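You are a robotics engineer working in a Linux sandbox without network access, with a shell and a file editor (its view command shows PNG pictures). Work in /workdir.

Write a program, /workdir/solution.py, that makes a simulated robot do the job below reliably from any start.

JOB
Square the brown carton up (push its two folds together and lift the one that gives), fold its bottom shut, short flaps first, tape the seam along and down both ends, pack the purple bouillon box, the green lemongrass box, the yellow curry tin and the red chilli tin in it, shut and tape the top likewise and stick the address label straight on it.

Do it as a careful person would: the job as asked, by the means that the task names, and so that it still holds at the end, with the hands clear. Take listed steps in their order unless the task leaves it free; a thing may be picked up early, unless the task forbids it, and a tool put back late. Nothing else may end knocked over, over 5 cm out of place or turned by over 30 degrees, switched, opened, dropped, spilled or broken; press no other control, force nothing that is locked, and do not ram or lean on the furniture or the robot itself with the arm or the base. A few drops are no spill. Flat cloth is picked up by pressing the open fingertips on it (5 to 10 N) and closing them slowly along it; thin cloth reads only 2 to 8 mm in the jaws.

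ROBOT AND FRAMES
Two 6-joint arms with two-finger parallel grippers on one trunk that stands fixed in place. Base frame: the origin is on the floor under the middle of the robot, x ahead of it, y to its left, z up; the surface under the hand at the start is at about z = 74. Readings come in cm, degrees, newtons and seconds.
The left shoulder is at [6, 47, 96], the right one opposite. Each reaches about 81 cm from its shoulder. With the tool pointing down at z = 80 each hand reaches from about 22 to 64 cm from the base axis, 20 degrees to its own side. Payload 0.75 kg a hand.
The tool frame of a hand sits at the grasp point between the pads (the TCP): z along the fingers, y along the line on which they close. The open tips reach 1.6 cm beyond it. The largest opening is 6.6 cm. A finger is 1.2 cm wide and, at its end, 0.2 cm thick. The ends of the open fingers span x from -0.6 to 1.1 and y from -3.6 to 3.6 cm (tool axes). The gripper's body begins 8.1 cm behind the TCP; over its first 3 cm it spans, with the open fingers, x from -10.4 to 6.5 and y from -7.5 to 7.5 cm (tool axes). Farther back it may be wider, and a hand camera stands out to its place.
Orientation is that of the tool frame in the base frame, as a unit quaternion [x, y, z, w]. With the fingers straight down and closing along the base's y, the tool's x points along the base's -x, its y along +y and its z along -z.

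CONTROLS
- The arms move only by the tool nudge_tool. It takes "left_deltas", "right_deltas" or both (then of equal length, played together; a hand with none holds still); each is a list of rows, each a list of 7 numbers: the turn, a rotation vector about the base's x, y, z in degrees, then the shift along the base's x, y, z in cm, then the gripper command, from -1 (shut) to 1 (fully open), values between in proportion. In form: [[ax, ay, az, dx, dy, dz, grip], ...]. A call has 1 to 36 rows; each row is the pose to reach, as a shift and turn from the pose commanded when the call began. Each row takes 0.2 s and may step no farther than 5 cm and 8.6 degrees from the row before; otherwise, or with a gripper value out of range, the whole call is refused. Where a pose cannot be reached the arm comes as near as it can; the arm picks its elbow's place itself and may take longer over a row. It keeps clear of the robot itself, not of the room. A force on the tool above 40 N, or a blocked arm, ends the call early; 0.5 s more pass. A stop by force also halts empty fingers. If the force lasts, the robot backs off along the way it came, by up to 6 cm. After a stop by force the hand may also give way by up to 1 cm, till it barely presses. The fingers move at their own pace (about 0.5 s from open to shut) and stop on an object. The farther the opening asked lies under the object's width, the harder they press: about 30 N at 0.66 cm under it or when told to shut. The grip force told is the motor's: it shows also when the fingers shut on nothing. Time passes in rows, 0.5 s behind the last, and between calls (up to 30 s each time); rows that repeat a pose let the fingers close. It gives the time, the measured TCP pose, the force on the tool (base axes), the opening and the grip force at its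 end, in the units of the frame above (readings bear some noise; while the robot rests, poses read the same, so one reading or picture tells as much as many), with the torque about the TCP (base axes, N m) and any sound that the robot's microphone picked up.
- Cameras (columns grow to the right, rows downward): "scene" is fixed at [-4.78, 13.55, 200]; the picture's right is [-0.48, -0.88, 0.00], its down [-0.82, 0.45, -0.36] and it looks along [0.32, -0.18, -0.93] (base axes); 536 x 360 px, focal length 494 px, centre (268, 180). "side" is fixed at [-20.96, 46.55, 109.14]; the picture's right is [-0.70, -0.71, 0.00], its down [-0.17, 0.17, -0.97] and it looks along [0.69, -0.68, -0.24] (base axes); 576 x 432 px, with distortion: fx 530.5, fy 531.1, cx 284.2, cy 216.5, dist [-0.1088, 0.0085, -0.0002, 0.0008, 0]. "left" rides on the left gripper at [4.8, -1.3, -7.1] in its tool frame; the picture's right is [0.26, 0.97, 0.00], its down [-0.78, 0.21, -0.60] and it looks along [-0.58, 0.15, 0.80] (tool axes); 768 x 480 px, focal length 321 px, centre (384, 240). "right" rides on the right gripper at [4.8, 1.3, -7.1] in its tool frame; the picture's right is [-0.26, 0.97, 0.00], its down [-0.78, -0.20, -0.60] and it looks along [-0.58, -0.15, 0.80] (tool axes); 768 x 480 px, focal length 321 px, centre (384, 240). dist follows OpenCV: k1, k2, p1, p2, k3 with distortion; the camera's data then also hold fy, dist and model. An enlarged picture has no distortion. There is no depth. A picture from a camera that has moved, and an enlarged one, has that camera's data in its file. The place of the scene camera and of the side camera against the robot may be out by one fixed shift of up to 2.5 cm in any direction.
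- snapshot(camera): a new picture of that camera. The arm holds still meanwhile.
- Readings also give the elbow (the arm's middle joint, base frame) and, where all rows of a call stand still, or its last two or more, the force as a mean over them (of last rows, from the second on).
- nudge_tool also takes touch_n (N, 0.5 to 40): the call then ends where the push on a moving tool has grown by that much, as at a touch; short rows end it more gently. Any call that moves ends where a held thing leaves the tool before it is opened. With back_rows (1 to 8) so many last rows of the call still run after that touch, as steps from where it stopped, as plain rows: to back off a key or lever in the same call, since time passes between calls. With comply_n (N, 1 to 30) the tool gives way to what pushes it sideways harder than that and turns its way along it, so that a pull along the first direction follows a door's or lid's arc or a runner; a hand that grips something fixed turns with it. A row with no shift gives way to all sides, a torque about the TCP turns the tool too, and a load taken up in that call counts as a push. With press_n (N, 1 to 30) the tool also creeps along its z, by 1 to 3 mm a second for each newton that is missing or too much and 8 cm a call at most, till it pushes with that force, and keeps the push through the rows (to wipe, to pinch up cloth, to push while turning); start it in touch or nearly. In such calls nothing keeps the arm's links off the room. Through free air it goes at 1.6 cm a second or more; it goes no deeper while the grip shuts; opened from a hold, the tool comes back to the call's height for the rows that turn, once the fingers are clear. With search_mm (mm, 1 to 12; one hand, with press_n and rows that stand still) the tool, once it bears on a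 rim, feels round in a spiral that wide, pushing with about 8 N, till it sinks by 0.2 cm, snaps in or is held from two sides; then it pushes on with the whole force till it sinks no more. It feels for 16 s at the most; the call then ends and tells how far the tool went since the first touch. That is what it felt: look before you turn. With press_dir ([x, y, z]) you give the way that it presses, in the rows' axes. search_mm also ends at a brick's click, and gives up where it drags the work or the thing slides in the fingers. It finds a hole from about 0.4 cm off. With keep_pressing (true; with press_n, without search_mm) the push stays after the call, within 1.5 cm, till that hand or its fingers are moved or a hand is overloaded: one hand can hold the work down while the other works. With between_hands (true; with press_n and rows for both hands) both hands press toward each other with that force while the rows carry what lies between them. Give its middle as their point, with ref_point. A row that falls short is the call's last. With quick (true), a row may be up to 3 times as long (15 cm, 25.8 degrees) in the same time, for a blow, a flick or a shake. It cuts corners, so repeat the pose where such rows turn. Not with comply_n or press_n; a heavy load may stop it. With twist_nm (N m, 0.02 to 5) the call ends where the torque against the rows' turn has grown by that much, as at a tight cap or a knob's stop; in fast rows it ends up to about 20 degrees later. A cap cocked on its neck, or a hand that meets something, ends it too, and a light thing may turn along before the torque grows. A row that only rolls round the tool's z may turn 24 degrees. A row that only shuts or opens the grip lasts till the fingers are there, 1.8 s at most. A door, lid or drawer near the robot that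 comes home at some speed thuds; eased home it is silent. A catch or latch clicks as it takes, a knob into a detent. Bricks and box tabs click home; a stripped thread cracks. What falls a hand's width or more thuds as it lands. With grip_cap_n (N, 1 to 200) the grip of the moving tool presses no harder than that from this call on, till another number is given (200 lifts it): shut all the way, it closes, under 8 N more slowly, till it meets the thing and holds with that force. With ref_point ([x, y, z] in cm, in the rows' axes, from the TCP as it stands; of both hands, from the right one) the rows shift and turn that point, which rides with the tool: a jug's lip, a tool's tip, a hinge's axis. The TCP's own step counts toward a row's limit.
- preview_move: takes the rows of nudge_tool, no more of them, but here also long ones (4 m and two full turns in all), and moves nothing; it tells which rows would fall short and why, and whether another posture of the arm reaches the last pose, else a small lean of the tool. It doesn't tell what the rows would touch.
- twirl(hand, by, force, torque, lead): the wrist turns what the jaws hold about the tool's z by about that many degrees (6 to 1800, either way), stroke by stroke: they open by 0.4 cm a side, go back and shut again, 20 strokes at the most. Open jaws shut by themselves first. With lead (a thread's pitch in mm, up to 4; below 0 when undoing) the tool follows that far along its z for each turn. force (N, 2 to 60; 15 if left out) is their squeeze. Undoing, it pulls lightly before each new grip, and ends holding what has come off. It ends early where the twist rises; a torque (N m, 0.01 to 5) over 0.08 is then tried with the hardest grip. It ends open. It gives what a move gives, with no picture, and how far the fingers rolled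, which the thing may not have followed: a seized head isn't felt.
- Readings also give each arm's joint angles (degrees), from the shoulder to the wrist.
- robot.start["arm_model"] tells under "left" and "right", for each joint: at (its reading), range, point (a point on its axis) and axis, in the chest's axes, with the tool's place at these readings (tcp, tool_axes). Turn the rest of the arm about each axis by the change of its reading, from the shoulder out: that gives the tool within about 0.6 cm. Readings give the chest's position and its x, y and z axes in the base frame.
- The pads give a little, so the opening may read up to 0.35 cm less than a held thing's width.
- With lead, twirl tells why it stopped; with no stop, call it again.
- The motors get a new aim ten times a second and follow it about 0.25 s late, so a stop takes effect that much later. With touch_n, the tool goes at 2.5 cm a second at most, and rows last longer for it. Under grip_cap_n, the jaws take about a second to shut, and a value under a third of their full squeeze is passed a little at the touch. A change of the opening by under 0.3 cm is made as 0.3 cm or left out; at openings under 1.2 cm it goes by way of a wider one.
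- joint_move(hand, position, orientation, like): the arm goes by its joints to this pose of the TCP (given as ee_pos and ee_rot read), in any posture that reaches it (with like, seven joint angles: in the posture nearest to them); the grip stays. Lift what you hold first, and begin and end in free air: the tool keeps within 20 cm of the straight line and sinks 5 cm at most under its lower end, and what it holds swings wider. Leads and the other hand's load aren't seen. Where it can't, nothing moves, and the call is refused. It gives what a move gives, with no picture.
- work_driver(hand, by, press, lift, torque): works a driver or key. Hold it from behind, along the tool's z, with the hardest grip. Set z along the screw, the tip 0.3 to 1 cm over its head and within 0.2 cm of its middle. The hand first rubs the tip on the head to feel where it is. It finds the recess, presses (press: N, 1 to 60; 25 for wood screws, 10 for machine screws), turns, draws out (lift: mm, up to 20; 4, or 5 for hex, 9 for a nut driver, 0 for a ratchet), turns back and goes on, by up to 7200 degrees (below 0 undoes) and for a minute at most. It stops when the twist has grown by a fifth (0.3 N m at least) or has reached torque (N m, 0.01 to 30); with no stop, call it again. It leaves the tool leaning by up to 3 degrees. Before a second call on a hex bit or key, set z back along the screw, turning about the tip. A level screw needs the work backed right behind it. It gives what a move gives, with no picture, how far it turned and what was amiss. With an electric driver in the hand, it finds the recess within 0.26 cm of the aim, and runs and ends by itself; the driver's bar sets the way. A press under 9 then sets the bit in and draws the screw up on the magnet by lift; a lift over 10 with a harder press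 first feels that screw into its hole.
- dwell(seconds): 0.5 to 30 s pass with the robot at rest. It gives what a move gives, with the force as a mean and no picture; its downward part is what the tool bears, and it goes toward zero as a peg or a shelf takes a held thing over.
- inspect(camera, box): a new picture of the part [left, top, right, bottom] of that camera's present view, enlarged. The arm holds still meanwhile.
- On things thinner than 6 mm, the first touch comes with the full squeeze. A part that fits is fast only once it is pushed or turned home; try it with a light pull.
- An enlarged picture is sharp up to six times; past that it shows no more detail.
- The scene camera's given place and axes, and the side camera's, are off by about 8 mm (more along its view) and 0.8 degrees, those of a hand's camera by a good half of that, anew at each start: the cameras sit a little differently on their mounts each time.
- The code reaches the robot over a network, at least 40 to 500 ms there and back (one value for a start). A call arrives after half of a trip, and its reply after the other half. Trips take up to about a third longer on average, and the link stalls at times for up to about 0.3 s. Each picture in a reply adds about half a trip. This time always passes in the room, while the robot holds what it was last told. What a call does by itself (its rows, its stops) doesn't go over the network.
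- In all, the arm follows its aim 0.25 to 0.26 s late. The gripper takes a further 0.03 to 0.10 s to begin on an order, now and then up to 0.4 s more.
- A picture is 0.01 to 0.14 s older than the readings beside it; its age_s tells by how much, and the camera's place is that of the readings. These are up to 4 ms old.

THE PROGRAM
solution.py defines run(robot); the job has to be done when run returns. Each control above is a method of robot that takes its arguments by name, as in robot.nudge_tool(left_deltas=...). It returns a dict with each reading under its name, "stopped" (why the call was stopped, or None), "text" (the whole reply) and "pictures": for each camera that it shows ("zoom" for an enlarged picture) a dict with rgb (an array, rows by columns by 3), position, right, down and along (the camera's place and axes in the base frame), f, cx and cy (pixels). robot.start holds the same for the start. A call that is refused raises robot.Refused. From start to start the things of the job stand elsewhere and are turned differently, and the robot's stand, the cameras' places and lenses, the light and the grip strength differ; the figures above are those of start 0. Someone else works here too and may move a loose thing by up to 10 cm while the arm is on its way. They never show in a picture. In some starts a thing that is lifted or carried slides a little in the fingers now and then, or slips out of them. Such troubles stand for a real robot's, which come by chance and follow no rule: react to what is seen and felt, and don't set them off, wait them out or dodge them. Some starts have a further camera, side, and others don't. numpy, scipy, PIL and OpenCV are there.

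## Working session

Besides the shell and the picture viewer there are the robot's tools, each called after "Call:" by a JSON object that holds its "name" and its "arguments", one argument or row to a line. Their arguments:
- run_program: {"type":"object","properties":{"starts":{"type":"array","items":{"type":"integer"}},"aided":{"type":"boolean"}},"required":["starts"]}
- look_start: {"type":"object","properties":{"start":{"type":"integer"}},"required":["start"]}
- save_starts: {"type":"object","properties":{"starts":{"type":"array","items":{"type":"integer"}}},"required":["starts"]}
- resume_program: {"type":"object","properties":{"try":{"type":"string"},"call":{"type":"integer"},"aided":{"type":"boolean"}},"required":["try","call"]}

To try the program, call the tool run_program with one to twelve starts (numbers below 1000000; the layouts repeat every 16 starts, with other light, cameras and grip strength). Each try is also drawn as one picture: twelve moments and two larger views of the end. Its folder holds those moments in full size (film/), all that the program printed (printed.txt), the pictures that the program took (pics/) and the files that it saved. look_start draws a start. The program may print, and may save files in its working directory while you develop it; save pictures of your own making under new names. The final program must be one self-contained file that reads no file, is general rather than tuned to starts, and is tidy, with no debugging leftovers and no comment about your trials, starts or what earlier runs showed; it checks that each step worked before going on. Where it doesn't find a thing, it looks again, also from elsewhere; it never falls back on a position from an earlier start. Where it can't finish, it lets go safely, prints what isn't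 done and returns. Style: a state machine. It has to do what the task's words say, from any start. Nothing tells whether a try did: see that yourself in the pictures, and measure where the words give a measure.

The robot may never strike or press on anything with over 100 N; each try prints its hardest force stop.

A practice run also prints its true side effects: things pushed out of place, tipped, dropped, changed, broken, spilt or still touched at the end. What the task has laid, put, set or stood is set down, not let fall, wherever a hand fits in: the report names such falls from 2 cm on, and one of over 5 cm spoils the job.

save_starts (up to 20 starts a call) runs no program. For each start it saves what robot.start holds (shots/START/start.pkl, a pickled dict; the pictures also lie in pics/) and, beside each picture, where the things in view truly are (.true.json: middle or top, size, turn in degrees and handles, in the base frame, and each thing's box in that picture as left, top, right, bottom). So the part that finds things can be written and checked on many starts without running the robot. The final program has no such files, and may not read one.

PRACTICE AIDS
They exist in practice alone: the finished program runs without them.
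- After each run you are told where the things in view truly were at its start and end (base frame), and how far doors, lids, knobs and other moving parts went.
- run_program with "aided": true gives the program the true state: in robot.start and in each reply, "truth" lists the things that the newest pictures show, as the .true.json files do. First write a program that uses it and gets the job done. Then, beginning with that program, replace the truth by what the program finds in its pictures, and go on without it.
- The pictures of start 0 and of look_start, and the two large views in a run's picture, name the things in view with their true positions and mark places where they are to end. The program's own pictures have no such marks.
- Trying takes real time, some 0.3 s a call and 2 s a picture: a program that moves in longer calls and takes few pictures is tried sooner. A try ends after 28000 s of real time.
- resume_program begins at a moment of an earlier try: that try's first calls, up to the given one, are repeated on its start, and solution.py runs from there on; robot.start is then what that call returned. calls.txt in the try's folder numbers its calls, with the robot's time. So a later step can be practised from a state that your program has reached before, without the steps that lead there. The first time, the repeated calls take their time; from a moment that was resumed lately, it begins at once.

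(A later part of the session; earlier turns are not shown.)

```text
truly, at the start (base frame, cm): brown carton middle [41.9, -12.9, 74.2], turned -96.0 degrees; purple bouillon box middle [27.1, 11.5, 75.6], turned -2.0 degrees; brown carton inside top [37.4, -12.4, 81.8], turned -96.0 degrees; green lemongrass box middle [29.8, 23.0, 75.7], turned 155.0 degrees; yellow curry tin middle [44.5, 10.6, 75.9], turned -79.0 degrees; red chilli tin middle [46.4, 19.6, 75.8], turned -160.0 degrees; address label middle [55.1, 8.5, 81.5], turned -84.0 degrees; brown carton left bottom flap middle [33.8, -8.4, 74.8], turned to 0.0 degrees (shut 90.0, open 0.0); brown carton front bottom flap middle [33.0, -11.9, 74.2], turned to 0.0 degrees (shut 90.0, open 0.0); brown carton left wall middle [42.3, -9.4, 74.8], turned to 2.0 degrees (shut 90.0, open 0.0); brown carton back bottom flap middle [31.4, -26.8, 75.1], turned to 0.0 degrees (shut 90.0, open 0.0); blue toothpick holder middle [26.2, 33.5, 76.9], turned -90.0 degrees; brown carton back wall middle [40.2, -27.8, 75.1], turned to 178.0 degrees (shut 90.0, open 0.0); brown carton left top flap middle [50.7, -10.3, 74.8], turned to 0.0 degrees (shut 90.0, open 0.0); brown carton front top flap middle [50.7, -13.8, 74.2], turned to 0.0 degrees (shut 90.0, open 0.0); black pepper shaker middle [33.4, 36.5, 76.8], turned -90.0 degrees
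truly, at the end (base frame, cm): brown carton middle [49.6, -9.1, 79.2], turned -49.0 degrees; purple bouillon box middle [46.9, -11.7, 76.3], turned 124.0 degrees; brown carton inside top [43.8, -14.2, 74.8], turned -49.0 degrees; green lemongrass box middle [41.7, -16.6, 76.4], turned 132.0 degrees; yellow curry tin middle [47.5, -10.9, 79.8], turned 33.0 degrees; red chilli tin middle [41.2, -16.6, 79.9], turned 91.0 degrees; address label middle [47.0, -12.8, 84.5], turned -140.0 degrees; wooden leg middle [36.1, -68.8, 78.0], turned -90.0 degrees; wooden leg middle [36.1, -74.4, 78.0], turned -90.0 degrees; wooden leg middle [36.1, -63.2, 78.0], turned -90.0 degrees; wooden leg middle [36.1, -80.0, 78.0], turned -90.0 degrees; thumb nut middle [29.1, -66.9, 74.6], turned -90.0 degrees; thumb nut middle [29.1, -72.5, 74.6], turned -90.0 degrees; thumb nut middle [29.1, -61.3, 74.6], turned -90.0 degrees; green dip pot middle [26.2, 57.2, 75.8], turned -90.0 degrees; snuffer lid middle [27.1, -80.4, 75.1], turned -90.0 degrees
truly, parts that move: brown carton left bottom flap turns from 90 (shut) to 0 (open) degrees: 0 at the start, 0 to 157.1 on the way, 89.7 at the end; brown carton front bottom flap turns from 90 (shut) to 0 (open) degrees: 0 at the start, -1 to 90.4 on the way, 90 at the end; brown carton left wall turns from 90 (shut) to 0 (open) degrees: 2 at the start, 2 to 135 on the way, 87.5 at the end; brown carton back bottom flap turns from 90 (shut) to 0 (open) degrees: 0 at the start, -28.9 to 90.5 on the way, 90 at the end; brown carton back wall turns from 90 (shut) to 0 (open) degrees: 178 at the start, 45 to 178 on the way, 92.5 at the end; brown carton left top flap turns from 90 (shut) to 0 (open) degrees: 0 at the start, 0 to 155.1 on the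 way, 92.3 at the end; brown carton front top flap turns from 90 (shut) to 0 (open) degrees: 0 at the start, -52.7 to 90.4 on the way, 90.4 at the end; brown carton back top flap turns from 90 (shut) to 0 (open) degrees: 0 at the start, -52.9 to 90.5 on the way, 90.3 at the end
The carton is packed, taped and labelled.

start 1000: the program ran to its end; ended at 979 s after 699 calls; force stops 0; side effects: none; picture: runs/161_start1000/film.png
truly, at the start (base frame, cm): brown carton middle [43.1, -2.4, 74.2], turned -76.0 degrees; purple bouillon box middle [36.5, 14.4, 75.6], turned 177.0 degrees; brown carton inside top [38.8, -3.4, 81.8], turned -76.0 degrees; green lemongrass box middle [39.8, 23.9, 75.7], turned 159.0 degrees; yellow curry tin middle [52.4, 16.5, 75.9], turned -108.0 degrees; red chilli tin middle [52.5, 27.1, 75.8], turned 156.0 degrees; address label middle [62.8, 21.5, 81.5], turned -105.0 degrees; brown carton left bottom flap middle [34.1, -1.0, 74.8], turned to 0.0 degrees (shut 90.0, open 0.0); brown carton front bottom flap middle [34.5, -4.5, 74.2], turned to 0.0 degrees (shut 90.0, open 0.0); blue toothpick holder middle [36.2, 43.5, 76.9], turned -90.0 degrees; brown carton left wall middle [42.3, 1.0, 74.8], turned to 2.0 degrees (shut 90.0, open 0.0); brown carton back bottom flap middle [38.0, -19.0, 75.1], turned to 0.0 degrees (shut 90.0, open 0.0); black pepper shaker middle [43.4, 46.5, 76.8], turned -90.0 degrees; brown carton left top flap middle [50.6, 3.0, 74.8], turned to 0.0 degrees (shut 90.0, open 0.0); brown carton back wall middle [46.6, -17.0, 75.1], turned to 178.0 degrees (shut 90.0, open 0.0); small sherry glass middle [36.2, 50.5, 76.8], turned -90.0 degrees
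truly, at the end (base frame, cm): brown carton middle [47.3, -7.8, 79.2], turned -46.0 degrees; purple bouillon box middle [44.3, -10.2, 76.3], turned -40.0 degrees; brown carton inside top [41.8, -13.1, 74.8], turned -46.0 degrees; green lemongrass box middle [39.3, -15.5, 76.4], turned 134.0 degrees; yellow curry tin middle [45.3, -9.7, 79.8], turned -36.0 degrees; red chilli tin middle [39.7, -15.3, 79.9], turned -126.0 degrees; address label middle [44.6, -11.1, 84.5], turned -136.0 degrees; green dip pot middle [36.2, 67.2, 75.8], turned -90.0 degrees; wooden leg middle [46.1, -70.0, 78.0], turned -90.0 degrees; wooden leg middle [46.1, -64.4, 78.0], turned -90.0 degrees; snuffer lid middle [37.1, -70.4, 75.1], turned -90.0 degrees; yellow dip pot middle [36.2, 58.5, 75.8], turned -90.0 degrees; thumb nut middle [39.1, -62.5, 74.6], turned -90.0 degrees; brass flame cover middle [38.1, -78.8, 74.9], turned -90.0 degrees; wooden leg middle [46.1, -58.8, 78.0], turned -90.0 degrees; broth cup lid middle [43.4, 63.0, 75.4], turned -90.0 degrees
truly, parts that move: brown carton left bottom flap turns from 90 (shut) to 0 (open) degrees: 0 at the start, 0 to 157.5 on the way, 89.7 at the end; brown carton front bottom flap turns from 90 (shut) to 0 (open) degrees: 0 at the start, 0 to 90.4 on the way, 90 at the end; brown carton left wall turns from 90 (shut) to 0 (open) degrees: 2 at the start, 2 to 135 on the way, 87.5 at the end; brown carton back bottom flap turns from 90 (shut) to 0 (open) degrees: 0 at the start, -26.5 to 90.5 on the way, 90 at the end; brown carton left top flap turns from 90 (shut) to 0 (open) degrees: 0 at the start, 0 to 155.5 on the way, 92.6 at the end; brown carton back wall turns from 90 (shut) to 0 (open) degrees: 178 at the start, 45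 to 178 on the way, 92.5 at the end; brown carton front top flap turns from 90 (shut) to 0 (open) degrees: 0 at the start, -52.3 to 90.4 on the way, 90.4 at the end; brown carton back top flap turns from 90 (shut) to 0 (open) degrees: 0 at the start, -53.9 to 90.5 on the way, 90.4 at the end
The carton is packed, taped and labelled.

start 1064: the program ran to its end; ended at 1067 s after 759 calls; force stops 0; side effects: none; picture: runs/161_start1064/film.png
truly, at the start (base frame, cm): brown carton middle [43.1, -2.4, 74.2], turned -76.0 degrees; purple bouillon box middle [36.5, 14.4, 75.6], turned 177.0 degrees; brown carton inside top [38.8, -3.4, 81.8], turned -76.0 degrees; green lemongrass box middle [39.8, 23.9, 75.7], turned 159.0 degrees; yellow curry tin middle [52.4, 16.5, 75.9], turned -108.0 degrees; red chilli tin middle [52.5, 27.1, 75.8], turned 156.0 degrees; address label middle [62.8, 21.5, 81.5], turned -105.0 degrees; brown carton front bottom flap middle [34.5, -4.5, 74.2], turned to 0.0 degrees (shut 90.0, open 0.0); brown carton left bottom flap middle [34.1, -1.0, 74.8], turned to 0.0 degrees (shut 90.0, open 0.0); brown carton back bottom flap middle [38.0, -19.0, 75.1], turned to 0.0 degrees (shut 90.0, open 0.0); brown carton left wall middle [42.3, 1.0, 74.8], turned to 2.0 degrees (shut 90.0, open 0.0); brown carton back wall middle [46.6, -17.0, 75.1], turned to 178.0 degrees (shut 90.0, open 0.0); brown carton right bottom flap middle [39.2, -22.4, 74.4], turned to -0.0 degrees (shut 90.0, open 0.0); brown carton right wall middle [47.5, -20.4, 74.4], turned to 2.0 degrees (shut 90.0, open 0.0); brown carton left top flap middle [50.6, 3.0, 74.8], turned to 0.0 degrees (shut 90.0, open 0.0); brown carton front top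 flap middle [51.8, -0.3, 74.2], turned to 0.0 degrees (shut 90.0, open 0.0)
truly, at the end (base frame, cm): brown carton middle [47.4, -8.7, 79.2], turned -48.0 degrees; purple bouillon box middle [44.6, -11.8, 76.3], turned 135.0 degrees; brown carton inside top [41.7, -13.9, 74.8], turned -48.0 degrees; green lemongrass box middle [39.1, -16.5, 76.4], turned 133.0 degrees; yellow curry tin middle [45.2, -10.9, 79.8], turned -37.0 degrees; red chilli tin middle [39.3, -16.3, 79.9], turned 42.0 degrees; address label middle [44.6, -12.4, 84.5], turned -138.0 degrees; green dip pot middle [36.2, 67.2, 75.8], turned -90.0 degrees; wooden leg middle [46.1, -70.0, 78.0], turned -90.0 degrees; wooden leg middle [46.1, -64.4, 78.0], turned -90.0 degrees; snuffer lid middle [37.1, -70.4, 75.1], turned -90.0 degrees; yellow dip pot middle [36.2, 58.5, 75.8], turned -90.0 degrees; thumb nut middle [39.1, -62.5, 74.6], turned -90.0 degrees; brass flame cover middle [38.1, -78.8, 74.9], turned -90.0 degrees; wooden leg middle [46.1, -58.8, 78.0], turned -90.0 degrees; broth cup lid middle [43.4, 63.0, 75.4], turned -90.0 degrees
truly, parts that move: brown carton front bottom flap turns from 90 (shut) to 0 (open) degrees: 0 at the start, -1.4 to 90.4 on the way, 90 at the end; brown carton left bottom flap turns from 90 (shut) to 0 (open) degrees: 0 at the start, 0 to 154 on the way, 89.7 at the end; brown carton back bottom flap turns from 90 (shut) to 0 (open) degrees: 0 at the start, -27.9 to 90.4 on the way, 90 at the end; brown carton left wall turns from 90 (shut) to 0 (open) degrees: 2 at the start, 2 to 135 on the way, 87.5 at the end; brown carton back wall turns from 90 (shut) to 0 (open) degrees: 178 at the start, 45 to 178 on the way, 92.5 at the end; brown carton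 right bottom flap turns from 90 (shut) to 0 (open) degrees: -0 at the start, -0.1 to 156.2 on the way, 89.7 at the end; brown carton right wall turns from 90 (shut) to 0 (open) degrees: 2 at the start, 2 to 88.9 on the way, 87.5 at the end; brown carton left top flap turns from 90 (shut) to 0 (open) degrees: 0 at the start, 0 to 148.4 on the way, 90 at the end
pack: the purple bouillon box is not where it was
The carton is packed, taped and labelled.
```

```bash
cd /workdir && ls && wc -l src/*.py && grep '^!!\|^==' runs/161_start1133/log.txt | head -60 && grep '^!!\|^==' runs/161_start1117/log.txt | head -60
```

```text
__pycache__
base.py
build.py
devhook.py
dry.py
ed.py
eyes.py
flip.py
layout.py
lg.py
lib.py
mont.py
pics
pnp.py
runs
shots
solution.py
src
start0
steps.py
tl.sh
tmp
tw.sh
xl.sh
   165 src/p1_geometry.py
   345 src/p2_arms.py
   277 src/p3_vision.py
   291 src/p4_things.py
   253 src/p5_bench.py
  1003 src/p6_job.py
  2334 total
== survey at call None t 0 cpu 0
== calibrate at call 2 t 4 cpu 1
== take_stock at call 65 t 97 cpu 5
== make_room at call 79 t 105 cpu 6
== make_room at call 106 t 152 cpu 20
== make_room at call 131 t 190 cpu 26
== make_room at call 146 t 209 cpu 28
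== stand_up at call 146 t 209 cpu 29
== square at call 181 t 266 cpu 29
== short_flaps at call 199 t 313 cpu 29
== long_flaps at call 237 t 377 cpu 31
== fetch_gun at call 259 t 411 cpu 32
== hang_gun at call 275 t 438 cpu 34
== tape at call 285 t 450 cpu 34
== return_gun at call 323 t 513 cpu 35
== find_gun at call 330 t 540 cpu 35
== check_tape at call 331 t 543 cpu 37
== turn_over at call 345 t 561 cpu 38
== open_top at call 363 t 598 cpu 38
== pack at call 402 t 660 cpu 40
== pack at call 431 t 711 cpu 55
== pack at call 458 t 746 cpu 58
== pack at call 493 t 794 cpu 61
== pack at call 524 t 835 cpu 64
!! pack: did not find the green lemongrass box
== pack at call 557 t 872 cpu 66
!! pack: did not find the green lemongrass box
== pack at call 590 t 908 cpu 67
!! pack: did not find the green lemongrass box
== pack at call 623 t 944 cpu 69
!! pack: did not find the green lemongrass box
== pack at call 656 t 980 cpu 70
!! pack: did not find the green lemongrass box
== pack at call 689 t 1016 cpu 71
!! pack: did not find the green lemongrass box
!! Not done: pack the goods, fold its top, tape its top, stick the label on.
== survey at call None t 0 cpu 0
== calibrate at call 3 t 6 cpu 1
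== take_stock at call 64 t 102 cpu 5
== make_room at call 64 t 102 cpu 5
== make_room at call 100 t 155 cpu 19
== make_room at call 125 t 195 cpu 24
== make_room at call 140 t 213 cpu 25
== stand_up at call 140 t 213 cpu 26
!! stand_up: the back flap is not between the fingers
== make_room at call 178 t 274 cpu 26
== make_room at call 194 t 295 cpu 27
== stand_up at call 194 t 295 cpu 28
== square at call 230 t 356 cpu 28
== short_flaps at call 248 t 406 cpu 29
== long_flaps at call 286 t 473 cpu 31
== fetch_gun at call 309 t 512 cpu 32
== hang_gun at call 320 t 536 cpu 33
== tape at call 324 t 541 cpu 33
== return_gun at call 357 t 603 cpu 34
== find_gun at call 364 t 630 cpu 34
== check_tape at call 365 t 633 cpu 35
== turn_over at call 379 t 652 cpu 36
== open_top at call 396 t 689 cpu 37
== pack at call 433 t 751 cpu 38
!! pack: did not find the purple bouillon box
== pack at call 466 t 792 cpu 40
!! pack: did not find the purple bouillon box
== pack at call 498 t 831 cpu 41
!! pack: did not find the purple bouillon box
== pack at call 530 t 869 cpu 42
!! pack: did not find the purple bouillon box
== pack at call 562 t 908 cpu 44
!! pack: did not find the purple bouillon box
== pack at call 594 t 947 cpu 45
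!! pack: did not find the purple bouillon box
!! Not done: pack the goods, fold its top, tape its top, stick the label on.
```

```bash
cd /workdir && cat src/p5_bench.py && cat src/p4_things.py
```

```text
# ----------------------------------------------------------------- the bench

LEEWAY = 0.35


class Bench:
    """What is known of the table: finds the things and moves the goods about."""

    def __init__(self, robot):
        self.hands = Hands(robot)
        self.eyes = Eyes(self.hands)
        self.left, self.right = self.hands.arms
        self.goods, self.flat, self.gun, self.label = new_things()
        self.packed, self.failed, self.doubted, self.box = [], [], [], None
        self.edge, self.border, self.work = None, None, None
        self.put_back, self.leeway = None, LEEWAY

    @property
    def loose(self):
        return [good for good in self.goods if good not in self.packed]

    def note(self, thing):
        self.hands.obstacles[thing.name] = thing.blocks()

    def park(self, *arms):
        for arm in arms:
            if np.abs(arm.reading - PARKED).max() > 5:
                arm.travel(PARKED + arm.offset)

    def peek(self, arm, target, sides):
        """A hand camera's picture of a point, from one of the offsets in sides."""
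        poses = [arm.look_pose(target + side, target, heading(a) + Z / 5) for side in sides for a in range(0, 360, 30)]
        poses = [T for T in poses if self.hands.allows(arm, [T], room=3)]
        if not poses:
            raise Trouble('no place to look from')
        arm.goto([arm.choose(poses, lambda T: [T])])
        return self.eyes.hand(arm)

    def views(self, region, arms):
        """Pictures of a region: from the scene camera, again with the free arms out of its way, then from their cameras."""
        yield self.eyes.scene()
        self.park(*arms)
        yield self.eyes.scene()
        x0, x1, y0, y1 = region
        for u, v in ((0.4, 0.35), (0.5, 0.55), (0.35, 0.8), (0.6, 0.2), (0.7, 0.8)):
            target = V(x0 + u * (x1 - x0), y0 + v * (y1 - y0), TABLE)
            arm = min(arms, key=lambda arm: norm(arm.shoulder - target))
            arm.grip(OPEN, hold=0)
            yield self.peek(arm, target, [unit((arm.shoulder - target) * (1, 1, 0)) * d + Z * 38 for d in (10, 18, 26)])
            self.park(arm)

    def confirm(self, thing, view, place):
        """Measure a thing that a picture suggests at a place."""
        if place is None:
            return False
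        close = view if view.arm else self.eyes.scene(at(thing.posed(place), thing.solids))
        if thing.fit([close], place, 1.0):
            self.note(thing)
            return True
        return False

    def locate(self, things, arms):
        missing = list(things)
        for view in self.views(np.array([t.region for t in things]).mean(0), arms):
            missing = [t for t in missing if not self.confirm(t, view, t.seek(view))]
            if not missing:
                return
        raise Trouble('did not find the ' + ' and the '.join(t.name for t in missing))

    def sight(self, thing, arm):
        """A last look with the hand that is about to take a thing. A box that was shifted along its length still matches
        at its sides, so more of its rim must be found; less will do where a thing was doubted and then found again."""
        doubts = sum(norm(spot - thing.place[:2]) < 1 for spot in self.doubted)
        more = 0.13 * ((thing in self.goods and not thing.round) - min(doubts, 2))
        views, how = [self.eyes.hand(arm)], (thing.place, 0.6, 10, more)
        if not (thing.fit(views, *how) or thing.fit(views + [self.eyes.scene(thing.points)], *how)):
            self.doubted.append(thing.place[:2])
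            raise Trouble(f'the {thing.name} is not where it was')
        self.note(thing)

    def see_box(self, *arms, needed=True):
        """Fit the carton to the scene camera's picture and to those of the given hands; gives the pictures."""
        views = [self.eyes.scene(self.box.points)] + [self.eyes.hand(arm) for arm in arms]
        found = self.box.fit(views, 0.68 if needed else 0.58)
        if needed and not (found or self.box.fit([self.eyes.scene()] + views, 0.52, wide=True)):
            raise Trouble('the carton does not look as it should')
        self.note(self.box)
        return views

    # Moving the goods

    def grasps(self, good, arm, place, kinds, blocks=None):
        """The grasps (tool poses in the thing's frame) by which an arm can take a good at a place, but none that has failed twice."""
        for kind in kinds:
            for side in good.sides(20):
                K = good.grasp(side, *kind)
                T = on_table(*place) @ K
                if sum(a is arm and (gap(T, F) < (1.5, 30)).all() for a, F in self.failed) < 2 and self.can_hold(good, arm, T, blocks):
                    yield K

    def can_hold(self, good, arm, T, blocks=None):
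        return self.hands.allows(arm, [shifted(T, Z * 6), T], blocks or self.hands.blocks([good.name]), good.width + 1.7, self.leeway)

    def packing_grasps(self, good, place, blocks=None):
        return self.grasps(good, self.right, place, [(30, 0), (18, 0)] if good.round else [(8, 0.7), (0, 2), (14, 0)], blocks)

    def moving_grasps(self, good, arm, place, blocks=None):
        kinds = [(15, 0), (30, 0), (-15, 0), (-28, 0)] if good.round else [(0, 0), (15, 0), (0, 2), (28, 1), (-15, 0), (0, 0, 14), (0, 0, -14)]
        if self.leeway < LEEWAY:
            kinds += [(37, 0), (42, 0), (48, 0)] if good.round else [(40, 1)] + [(lean, 0, roll) for lean in (0, 20) for roll in (24, -24)]
        return self.grasps(good, arm, place, kinds, blocks)

    def packable(self, good, place, blocks=None):
        return next(self.packing_grasps(good, place, blocks), None) is not None

    def later_blocks(self):
        """What will stand on the table, apart from the goods, while the carton is packed."""
        box = self.box
        if not (box and box.upright):
            box = Box(self.work + Y, 90, True)
            box.flaps[[FRONT, BACK]] = -28
        return box.blocks() + self.gun.blocks() + self.label.blocks()

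    def gettable(self, good, place):
        blocks = self.later_blocks()
        return self.packable(good, place, blocks) or next(self.moving_grasps(good, self.left, place, blocks), None) is not None

    def free_places(self, good, keep_clear):
        """Places on the table with room for a good, the nearest first."""
        blocks, places = self.hands.blocks([good.name]), []
        for x in np.arange(self.edge + 2.5, 60, 1.5):
            for y in np.arange(-30, 22, 1.5):
                for yaw in [0] if good.round else range(0, 180, 15):
                    hull = at(on_table(x, y, yaw), good.hull[good.hull[:, 2] == 0] + Z)
                    if hull[:, 0].min() > self.edge - 0.5 and hull[:, 0].max() < 62 and hull[:, 1].max() < self.border:
                        room = min(distance(blocks, hull).min(), distance(keep_clear, hull).min() + 1.2)
                        if room > 1.5:
                            places.append((norm(good.place[:2] - (x, y)) - 2.5 * min(room, 4), x, y, yaw))
        return [V(*place[1:]) for place in sorted(places)]

    def plan_move(self, good, keep_clear, suits):
        """Arm, grasp and goal for moving a good to a place that suits, or None."""
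        grasps = [(arm, K) for arm in self.hands.arms for K in self.moving_grasps(good, arm, good.place)]
        places = self.free_places(good, keep_clear) if grasps else []
        for spare, place in [(spare, place) for spare in (0.7, 0.2) for place in places]:
            if all(suits(place + spare * d) for d in (Y, X, -Y, -X, 0)):
                for arm, K in grasps:
                    for yaw in sorted(good.sides(40), key=lambda yaw: abs(wrap(place[2] + yaw - good.place[2]))):
                        if self.can_hold(good, arm, on_table(*place + (0, 0, yaw)) @ K):
                            return arm, K, place + (0, 0, yaw)
        return None

    def take(self, good, arm, K):
        other = self.left if arm is self.right else self.right
        self.park(other)
        arm.grip(min(OPEN, good.width + 1.7), hold=0)
        arm.goto([shifted(good.pose @ K, Z * 6), good.pose @ K])
        arm.move(shifted(good.pose @ K, Z * 4.5))
        self.sight(good, arm)
        T = good.pose @ K
        arm.move(shifted(T, Z * 4))
        arm.settle(shifted(T, Z * 4))
        self.failed.append((arm, T))
        for z in (1.3, 0):
            lag = arm.lag[2]
            arm.shift(Z * (T[2, 3] + z - arm.pose[2, 3]), cm=1.0, loaded=True)
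            if arm.lag[2] < min(lag, 0) - 0.75 and arm.pose[2, 3] - T[2, 3] > 1:
                raise Trouble(f'the hand has met something over the {good.name}')
        arm.grip(0, hold=3, grip_cap_n=22 if good.round else 12)
        if abs(arm.width - good.width) > 0.8:
            raise Trouble(f'missed the {good.name}')
        self.failed.clear()
        K = inv(good.pose) @ arm.pose
        arm.held, origin = at(inv(K), good.hull), good.place
        self.put_back = lambda: self.set_down(good, arm, K, origin)
        del self.hands.obstacles[good.name]
        arm.shift(Z * 6, cm=2, carrying=True)

    def check_grip(self, good, arm):
        if abs(arm.width - good.width) > 0.8:
            self.put_back = None
            raise Trouble(f'lost the {good.name}')

    def release(self, good, arm):
        self.put_back, arm.held = None, np.zeros((0, 3))
        arm.grip(min(OPEN, good.width + 0.8), grip_cap_n=200)

    def set_down(self, good, arm, K, place):
        self.check_grip(good, arm)
        T = on_table(*place) @ K
        arm.goto([shifted(T, Z * 6), T])
        self.check_grip(good, arm)
        arm.move([shifted(T, Z * 1.5), shifted(T, Z * 0.7), T], cm=1.5, loaded=True, carrying=True)
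        self.release(good, arm)
        good.place = place
        self.note(good)
        arm.shift(Z * 7, loaded=True)

    def move_good(self, good, arm, K, place):
        self.take(good, arm, K)
        self.set_down(good, arm, K, place)
        self.park(arm)

    def move_aside(self, good, keep_clear):
        """Take a good out of the way, to a place from which it can be packed later."""
        later = self.later_blocks() + self.hands.blocks([good.name, 'carton'])
        plan = good is self.loose[0] and self.plan_move(good, keep_clear, lambda place: self.packable(good, place, later))
        plan = plan or self.plan_move(good, keep_clear, lambda place: self.gettable(good, place))
        if plan:
            self.move_good(good, *plan)
        return bool(plan)

    def bring_in_reach(self, good):
        """Move a good to where the right hand can take it, or else one that blocks this: aside, or first into that hand's reach.
        Failing that, slide the carton away from it."""
        keep_clear = self.box.blocks()
        hand_over = lambda good: self.plan_move(good, keep_clear, lambda place: self.packable(good, place))
        for blockers in (group for n in range(4) for group in combinations(self.loose[1:], n)):
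            for other in blockers:
                del self.hands.obstacles[other.name]
            plan = hand_over(good)
            for other in blockers:
                self.note(other)
            if not plan:
                continue
            if not blockers:
                return self.move_good(good, *plan)
            wanted = [block(on_table(*place), (-7.5, 7.5), (-6, 6), (0, 5)) for place in (plan[2], good.place)]
            if any(self.move_aside(other, keep_clear + wanted) for other in blockers):
                return None
            for other in blockers:
                plan = not self.packable(other, other.place) and hand_over(other)
                if plan:
                    return self.move_good(other, *plan)
        goal = self.box_place_away_from(good)
        if norm(goal[:2] - self.box.state[:2]) > 2.5:
            return self.slide_box(goal)
        self.no_plan(f'no way to get at the {good.name}')

    def box_place_away_from(self, good):
        others, now = self.hands.blocks(['carton']), self.box.state[:3]
        foot = lambda place: at(on_table(*place), grid((-11.5, 11.5), (-8, 8), (1, 1), (9, 7, 1)))
        way = lambda place: np.vstack([foot(now + (place - now) * t) for t in (0.5, 1)])
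        places = [self.work + (x, y, a) for x in range(-4, 7, 2) for y in range(-10, 1, 2) for a in (-20, -10, 0, 10)]
        free = [place for place in places if foot(place)[:, 0].min() > self.edge - 1 and distance(others, way(place)).min() > 1]
        return max([now] + free, key=lambda place: min(distance(good.blocks(), foot(place)).min(), 10) - norm(place - now) / 20)

    def no_plan(self, why):
        """Give up for now; the next attempt makes do with less room round the hand and with awkward grasps."""
        self.leeway = max(0.0, self.leeway - 0.2)
        raise Trouble(why)


# -------------------------------------------------------------------- things

BOARD, FLAP = 0.35, 7.55
FRONT, RIGHT, BACK, LEFT = range(4)
HALVES = 11, 7.5, 11, 7.5
CUBE = grid((0, 1), (0, 1), (0, 1))
ROLLER, HANDLE = V(14.15, -5.05, 0), V(-4.8, -1.8, 0)
GUN_LEVEL = 2.9


def carton_solids(square, upper, lower):
    """Walls and flaps in the front wall's frame: x along it, y from the upper flaps to the lower ones, z inward.
    square is the angle between the walls; a flap's angle is 0 when open and 90 when shut."""
    across, corner, out = V(cosd(square), 0, sind(square)), V(-11, 0, BOARD / 2), []
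    for k, (d, length) in enumerate(((X, 22), (across, 15), (-X, 22), (-across, 15))):
        outward, half = V(d[2], 0, -d[0]), (5.1, 4.72)[k % 2]
        out.append(corner - Y * half + CUBE @ np.array([d * length, Y * 2 * half, outward * BOARD]))
        for end, a in ((-Y, upper[k]), (Y, lower[k])):
            along, face = end * cosd(a) - outward * sind(a), outward * cosd(a) + end * sind(a)
            hinge = corner + end * half + (outward - face) * BOARD / 2 + d * BOARD
            out.append(hinge + CUBE @ np.array([d * (length - 2 * BOARD), along * FLAP, face * BOARD]))
        corner = corner + d * length
    return np.array(out)


def alike(*solids):
    """The solids with equally many corners."""
    return np.array([np.resize(S, (max(map(len, solids)), 3)) for S in solids])


FLAT_CARTON = carton_solids(2, [0] * 4, [0] * 4) + Z * BOARD / 2
GUN_RED = alike(drum(3.7, 0.9, 3.7, (2.4, 2.6)), grid((-15.3, -2.4), (-2.85, -0.75), (-1.5, 1.5)))
RED_BESIDE_PLATE = GUN_RED.clip([[(-99, 2.2, -9)], [(-99, -9, -9)]], [[(99, 9, 9)], [(-3.8, 9, 9)]]) * (1, 1, -1)
GUN_TAPE = alike(drum(3.7, 0.9, 5.42, (-2.4, 2.4)), drum(*ROLLER[:2], 1.25, (-2.4, 2.4)))


class Thing:
    """Something rigid that lies on the table. place is its x, y and yaw, once it has been seen.
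    extents are the blocks that it takes up; region and yaws tell where it is sought; least is the share of its rim that must show."""

    POINTS_ON_LAST = 0

    def __init__(self, name, colour, solids, extents, region, yaws, around=None, least=0.55):
        self.name, self.colour, self.solids, self.extents, self.least = name, colour, solids, extents, least
        self.region, self.yaws, self.around = region, yaws, around
        self.place, self.level, self.share = None, 0.0, 0.0

    def posed(self, place):
        return shifted(on_table(*place), Z * self.level)

    @property
    def pose(self):
        return self.posed(self.place)

    @property
    def points(self):
        return at(self.pose, self.solids).reshape(-1, 3)

    def blocks(self, place=None):
        return [block(self.posed(self.place if place is None else place), *extent) for extent in self.extents]

    def fit(self, views, place, spread=0.8, reach=12, more=0.0):
        """Refine a place; tells whether the thing is there, with that much more of its rim than the least."""
        spread = spread, spread, 5 * spread if len(self.yaws) > 1 else 1e-3
        fit = Fit(views, self.colour, lambda x: at(self.posed(x), self.solids), place, spread, reach)
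        found = fit.share > self.least + more and fit.count > 14 and fit.last >= self.POINTS_ON_LAST and np.trace(fit.cov[:2, :2]) < 0.06
        if found:
            self.place, self.share = fit.x, fit.share
        return found

    def match(self, view, region=None):
        """The best contrast in a picture, and its x, y and yaw."""
        top = TABLE + self.level + self.solids[0][:, 2].max() - 0.3
        return search(view, self.colour, self.solids, top, region or self.region, self.yaws, self.around)

    def seek(self, view, region=None):
        """The likeliest place in a picture, or None."""
        score, *place = self.match(view, region)
        return V(*place) if score > 0.3 else None


class Gun(Thing):
    """The tape gun at rest. roll is its turn about its handle: 0 with its hub up, as it is picked up for use,
    180 with its plate up, and -90 when it stands on the tape and the end of the handle."""

    # The round hub matches at any yaw, so much of the handle must be seen.
    POINTS_ON_LAST = 30

    def __init__(self, roll, region, yaws):
        red, least, rise, level = {0: (GUN_RED, 0.55, 0, GUN_LEVEL), 180: (RED_BESIDE_PLATE, 0.4, 0, GUN_LEVEL),
                                   -90: (GUN_RED[1:], 0.57, 21.5, 4.9)}[roll]
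        self.roll, self.standing, self.rest = roll, rise > 0, pose(turn(Y, -rise) @ turn(X, roll), Z * level)
        extents = ((-15.4, -2), (-3, -0.6), (-1.7, 1.7)), ((-1.8, 9.2), (-4.6, 6.4), (-3, 3.1), 5.5), ((-3, 15.4), (-6.3, -1), (-3, 2.6))
        super().__init__('tape gun', 'red', at(self.rest, red), extents, region, yaws, least=least)

    def blocks(self):
        return [block(self.pose @ self.rest, *extent) for extent in self.extents]

    def seek(self, view):
        """Of a standing gun only the sloping handle is sure to show red; the roll of tape tells which way round it is."""
        place = super().seek(view)
        if place is None or not self.standing:
            return place
        middle = pose(p=self.solids[0].mean(0) * (1, 1, 0))
        about = lambda x, y, yaw: place_of(on_table(*place) @ middle @ pose(turn(Z, yaw), (x, y, 0)) @ inv(middle))
        near = lambda yaw: [about(*d) for d in product(range(-3, 4), range(-3, 4), range(yaw - 40, yaw + 41, 5))]
        ways = [likeliest([view], 'red', lambda x: at(self.posed(x), self.solids), near(yaw)) for yaw in (0, 180)]
        return likeliest([view], 'tape', lambda x: at(self.posed(x) @ self.rest, GUN_TAPE), ways)


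class LeaningGun(Gun):
    """A fallen gun that shows its hub, but leans on something; slant holds its pitch and roll."""

    def __init__(self, region, yaws):
        super().__init__(0, region, yaws)
        self.roll, self.slant, self.hull = None, (0, 0), at(self.rest, np.vstack([GUN_RED[1], *GUN_TAPE]))

    def posed(self, place):
        x, y, yaw, pitch, roll = np.r_[place, self.slant][:5]
        T = pose(turn(Y, pitch) @ turn(X, roll))
        return on_table(x, y, yaw) @ shifted(T, Z * (self.hull[:, 2].min() - at(T, self.hull)[:, 2].min()))

    def fit(self, views, place, *how):
        if self.place is not None:
            return super().fit(views, place, *how)
        model = lambda x: at(self.posed(x), self.solids)
        seen, fits = model(place).mean((0, 1)), []
        ray = seen - views[0].camera[:3, 3]
        for yaw, *slant in product((-12, 0, 12), (-35, -18, 0, 15), range(-75, 76, 25)):
            start = np.r_[place + Z * yaw, slant]
            miss = seen - model(start).mean((0, 1))
            start[:2] += (miss - ray * miss[2] / ray[2])[:2]
            fits.append(Fit(views, self.colour, model, start, (1, 1, 6, 8, 10), 12))
        best = max(fits, key=lambda fit: fit.share * fit.count)
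        if best.share > 0.72 and min(best.last, best.count - best.last) >= self.POINTS_ON_LAST:
            self.place, self.slant = best.x[:3], best.x[3:]
        return self.place is not None


class Good(Thing):
    """One of the things to pack; row is its side of the carton."""

    def __init__(self, name, colour, size, row):
        length, self.width, self.height = size
        self.row, self.round, r = row, length == self.width, self.width / 2
        extent = (-length / 2, length / 2), (-r, r), (0, self.height)
        if self.round:
            solids = alike(drum(0, 0, r - 0.3, (self.height - 0.05, self.height)), drum(0, 0, r - 0.12, (0, self.height - 0.9)))
            self.hull = drum(0, 0, r, extent[2])
        else:
            solids, self.hull = alike(grid(*extent)), grid(*extent, 4)
        super().__init__(name, colour, solids, [extent + (r * self.round,)], (18, 68, -34, 36), [0] if self.round else range(0, 180, 6))

    def grasp(self, side, lean, off=0.0, roll=0.0):
        """Tool pose in the thing's frame; the hand leans toward the given side, where its camera is, and rolls across it."""
        return pose(turn(Z, side)) @ tip_pose(turn(X, roll) @ aim(tilt(-X, lean), X), V(off, roll / 70, self.height - 2.5 + abs(roll) / 25))

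    def sides(self, step):
        return range(0, 360, step if self.round else 180)


def new_things():
    """The goods in the order of packing, the flat carton, the tape gun and the label on its feeder."""
    goods = [Good('purple bouillon box', 'purple', (9.8, 5.0, 3.2), 1), Good('green lemongrass box', 'green', (11.0, 4.4, 3.4), -1),
             Good('yellow curry tin', 'yellow', (5.2, 5.2, 3.8), 1), Good('red chilli tin', 'red', (4.6, 4.6, 3.6), -1)]
    flat = Thing('carton', 'card', FLAT_CARTON, [((-11.4, 26.4), (-12.7, 12.7), (0, 1.4))], (22, 62, -36, 10), range(-150, -28, 4))
    gun = Gun(0, (26, 72, -68, -20), range(-80, 81, 4))
    paper, feeder = ((-5.7, 5.7), (-3.8, 3.8), (7.48, 7.52)), ((-3.4, 8.5), (-6, 6), (0, 7.5))
    overhang = (-6, 0), (-4.1, 4.1), (5.4, 7.8)
    label = Thing('address label', 'paper', alike(grid(*paper)), [overhang, feeder], (42, 70, -4, 32), range(-50, 51, 4), [grid(*feeder)])
    return goods, flat, gun, label


class Box:
    """The erected carton, which stands on its open flaps or, once upright, on its taped bottom.
    state holds its x, y and yaw, the angle between its walls and the angles of its upper and lower flaps.
    known names the upper flaps whose angle is certain: the short ones while untouched, and all once they are shut.
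    Its frame lies on the table under its middle, with x along the seam to the right and y to the back."""

    def __init__(self, place, square, upright):
        self.name, self.upright, self.level = 'carton', upright, 5.25 if upright else 12.6
        self.state = np.r_[place, square, [0] * 4, [90 * upright] * 4].astype(float)
        self.top, self.known = self.level + 5.1 + BOARD, {LEFT, RIGHT}

    @property
    def pose(self):
        return on_table(*self.state[:3])

    @property
    def flaps(self):
        return self.state[4:8]

    def solids(self, state):
        T = on_table(*state[:3]) @ pose(np.column_stack([X, -Z, Y]), Z * self.level - 7.5 * heading(state[3]) - Y * BOARD / 2)
        return at(T, carton_solids(state[3], state[4:8], state[8:]))

    @property
    def points(self):
        return self.solids(self.state).reshape(-1, 3)

    def blocks(self):
        """The space within the walls, up to the highest flap, and the upper flaps."""
        x = 11 + BOARD + 7.5 * abs(cosd(self.state[3]))
        return [block(self.pose, (-x, x), (-7.5 - BOARD, 7.5 + BOARD), (0, self.points[:, 2].max() - TABLE))] + [
            block(self.hinge(k) @ pose(turn(X, -self.flaps[k])), (-half, half), (-BOARD, 3 * (self.flaps[k] < 10)), (0, FLAP))
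            for k, half in enumerate(HALVES)]

    def room_inside(self, points):
        """Clearance from the inner faces of the upper flaps and, with a margin as the hand could land on their rim, of the walls."""
        walls = [block(self.hinge(k), (-half, half), (-9, 0), (-10, 0)) for k, half in enumerate(HALVES)]
        flaps = [block(self.hinge(k) @ pose(turn(X, -self.flaps[k])), (-half, half), (-9, 0), (0, FLAP)) for k, half in enumerate(HALVES)]
        return min(distance(walls, points).min() - 0.6, distance(flaps, points).min())

    def hinge(self, k):
        """Frame in the middle of an upper flap's crease: y inward, z up."""
        across = heading(self.state[3])
        middle, inward = ((-7.5 * across, Y), (11 * X, np.cross(Z, across)), (7.5 * across, -Y), (-11 * X, np.cross(across, Z)))[k]
        return self.pose @ pose(np.column_stack([np.cross(inward, Z), inward, Z]), middle + Z * (self.level + (5.1, 4.72)[k % 2]))

    def short_flap_angle(self, k, views):
        """The angle at which a short flap's free edge lies on the sharpest change from card to something else."""
        def contrast(view, card, a):
            edge = at(self.hinge(k), [on_flap(a, FLAP, -BOARD / 2, x) for x in range(-6, 7)])
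            uv = view.pixel(edge)
            d = unit(uv[-1] - uv[0])[::-1] * (1, -1) * 0.55 * view.f / view.local(edge)[:, 2:]
            d *= np.sign(d[6] @ (view.pixel(self.hinge(k)[:3, 3]) - uv[6]))
            free = ((uv > 20) & (uv < view.size - 20)).all(1) & (sample(view.dark, uv + d) + sample(view.dark, uv - d) < 1.2)
            if free.sum() < 4:
                return 0.05
            uv, d = uv[free], d[free]
            on_card = np.minimum(sample(card, uv + d), sample(card, uv + 2 * d)) > 0.4
            steps = [np.median((sample(x, uv + d) - sample(x, uv - d)) * on_card) for x in (np.log(view.light), view.chroma)]
            return np.abs(steps).sum() * on_card.mean() ** 2
        cards = [view.tint('card') * (view.chroma < 0.8) for view in views]
        return max(range(-10, 108, 3), key=lambda a: sum(np.sqrt(contrast(*x, a)) for x in zip(views, cards)) * (1.1 if a > 82 else 1))

    def fit(self, views, least, wide=False):
        """Refine the state by the carton's silhouette, of which at least that share must be found; wide looks far around and is more lenient."""
        state = self.state.copy()
        vary = lambda i, values: likeliest(views, 'card', self.solids, [state + np.eye(12)[i] * (x - state[i]) for x in values])
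        for span in (12, 6, 3) if wide else ():
            for i, scale in ((0, 1), (1, 1), (2, 5), (0, 1), (1, 1), (2, 5)):
                state = vary(i, state[i] + scale * np.linspace(-span, span, 13))
        free = np.array([k not in self.known for k in range(-4, 8)])
        spread = np.r_[1, 1, 4, 2.5, [6] * 4, [0.5 if self.upright else 5] * 4]
        fit = Fit(views, 'card', self.solids, state, np.where(free, spread, 0.01), 24, 4.0 if wide else 3.0)
        found = fit.share > least and fit.count > 50
        if found:
            self.state = fit.x
        return found


def on_flap(a, r, off=0.0, x=0.0):
    """In a hinge's frame: the point r from the crease and off above the outer face of a flap at the angle a."""
    return V(x, r * sind(a) - (BOARD + off) * cosd(a), r * cosd(a) + (BOARD + off) * sind(a))


def flap_pinch(a, camera, lean=0.0, r=5.3, x=0.0):
    """Tool pose round a flap, with the camera toward x (1) or -x (-1) and the hand leaning that way."""
    return tip_pose(turn(X, -a) @ aim(tilt(-camera * X, lean), camera * X), on_flap(a, r, -BOARD / 2, x))


def fingertip(p, camera, out, lean=0.0, width=OPEN):
    """Tool pose with the inner fingertip at p, the hand tilted out over the wall."""
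    R = aim(tilt(Y, out) * cosd(lean) - camera * X * sind(lean), camera * X)
    return tip_pose(R, p, np.sign(R[1, 1]) * (width / 2 + 0.1))


def give(a, most):
    """How far arm and carton yield while a flap is pushed through the angle a."""
    return Y * most * np.clip(a / 25, 0, 1) * max(0, cosd(a)) * (1 + a / 150)


def tuck(camera, first, out):
    """Rows of angle, tool pose and opening that push a short flap round and squeeze it to its wall."""
    rows = []
    for a in np.r_[np.arange(first, 90, 7.5), np.linspace(90, 161, 10)]:
        p = on_flap(a, np.interp(a, (35, 65, 90, 161), (5.6, 5.15, 5.3, 4.7)), 0.1, -1.5 * camera) + give(a, 1.0)
        t = np.interp(a, (0, 80, 161), (out, 22, 17))
        width = OPEN if a < 100 else min(OPEN, (p[1] + 0.3) / cosd(t))
        rows.append((a, fingertip(p, camera, t, np.interp(a, (50, 100), (0, 12)), width), width))
    return rows


def gun_pose(x, z, lean):
    """The hanging gun in the frame of the carton's top: its roller at x and z, its handle leaning to the left."""
    along = tilt(X, lean)
    R = np.column_stack([along, np.cross(-Y, along), -Y])
    return pose(R, V(x, 0, z) - R @ ROLLER)
```

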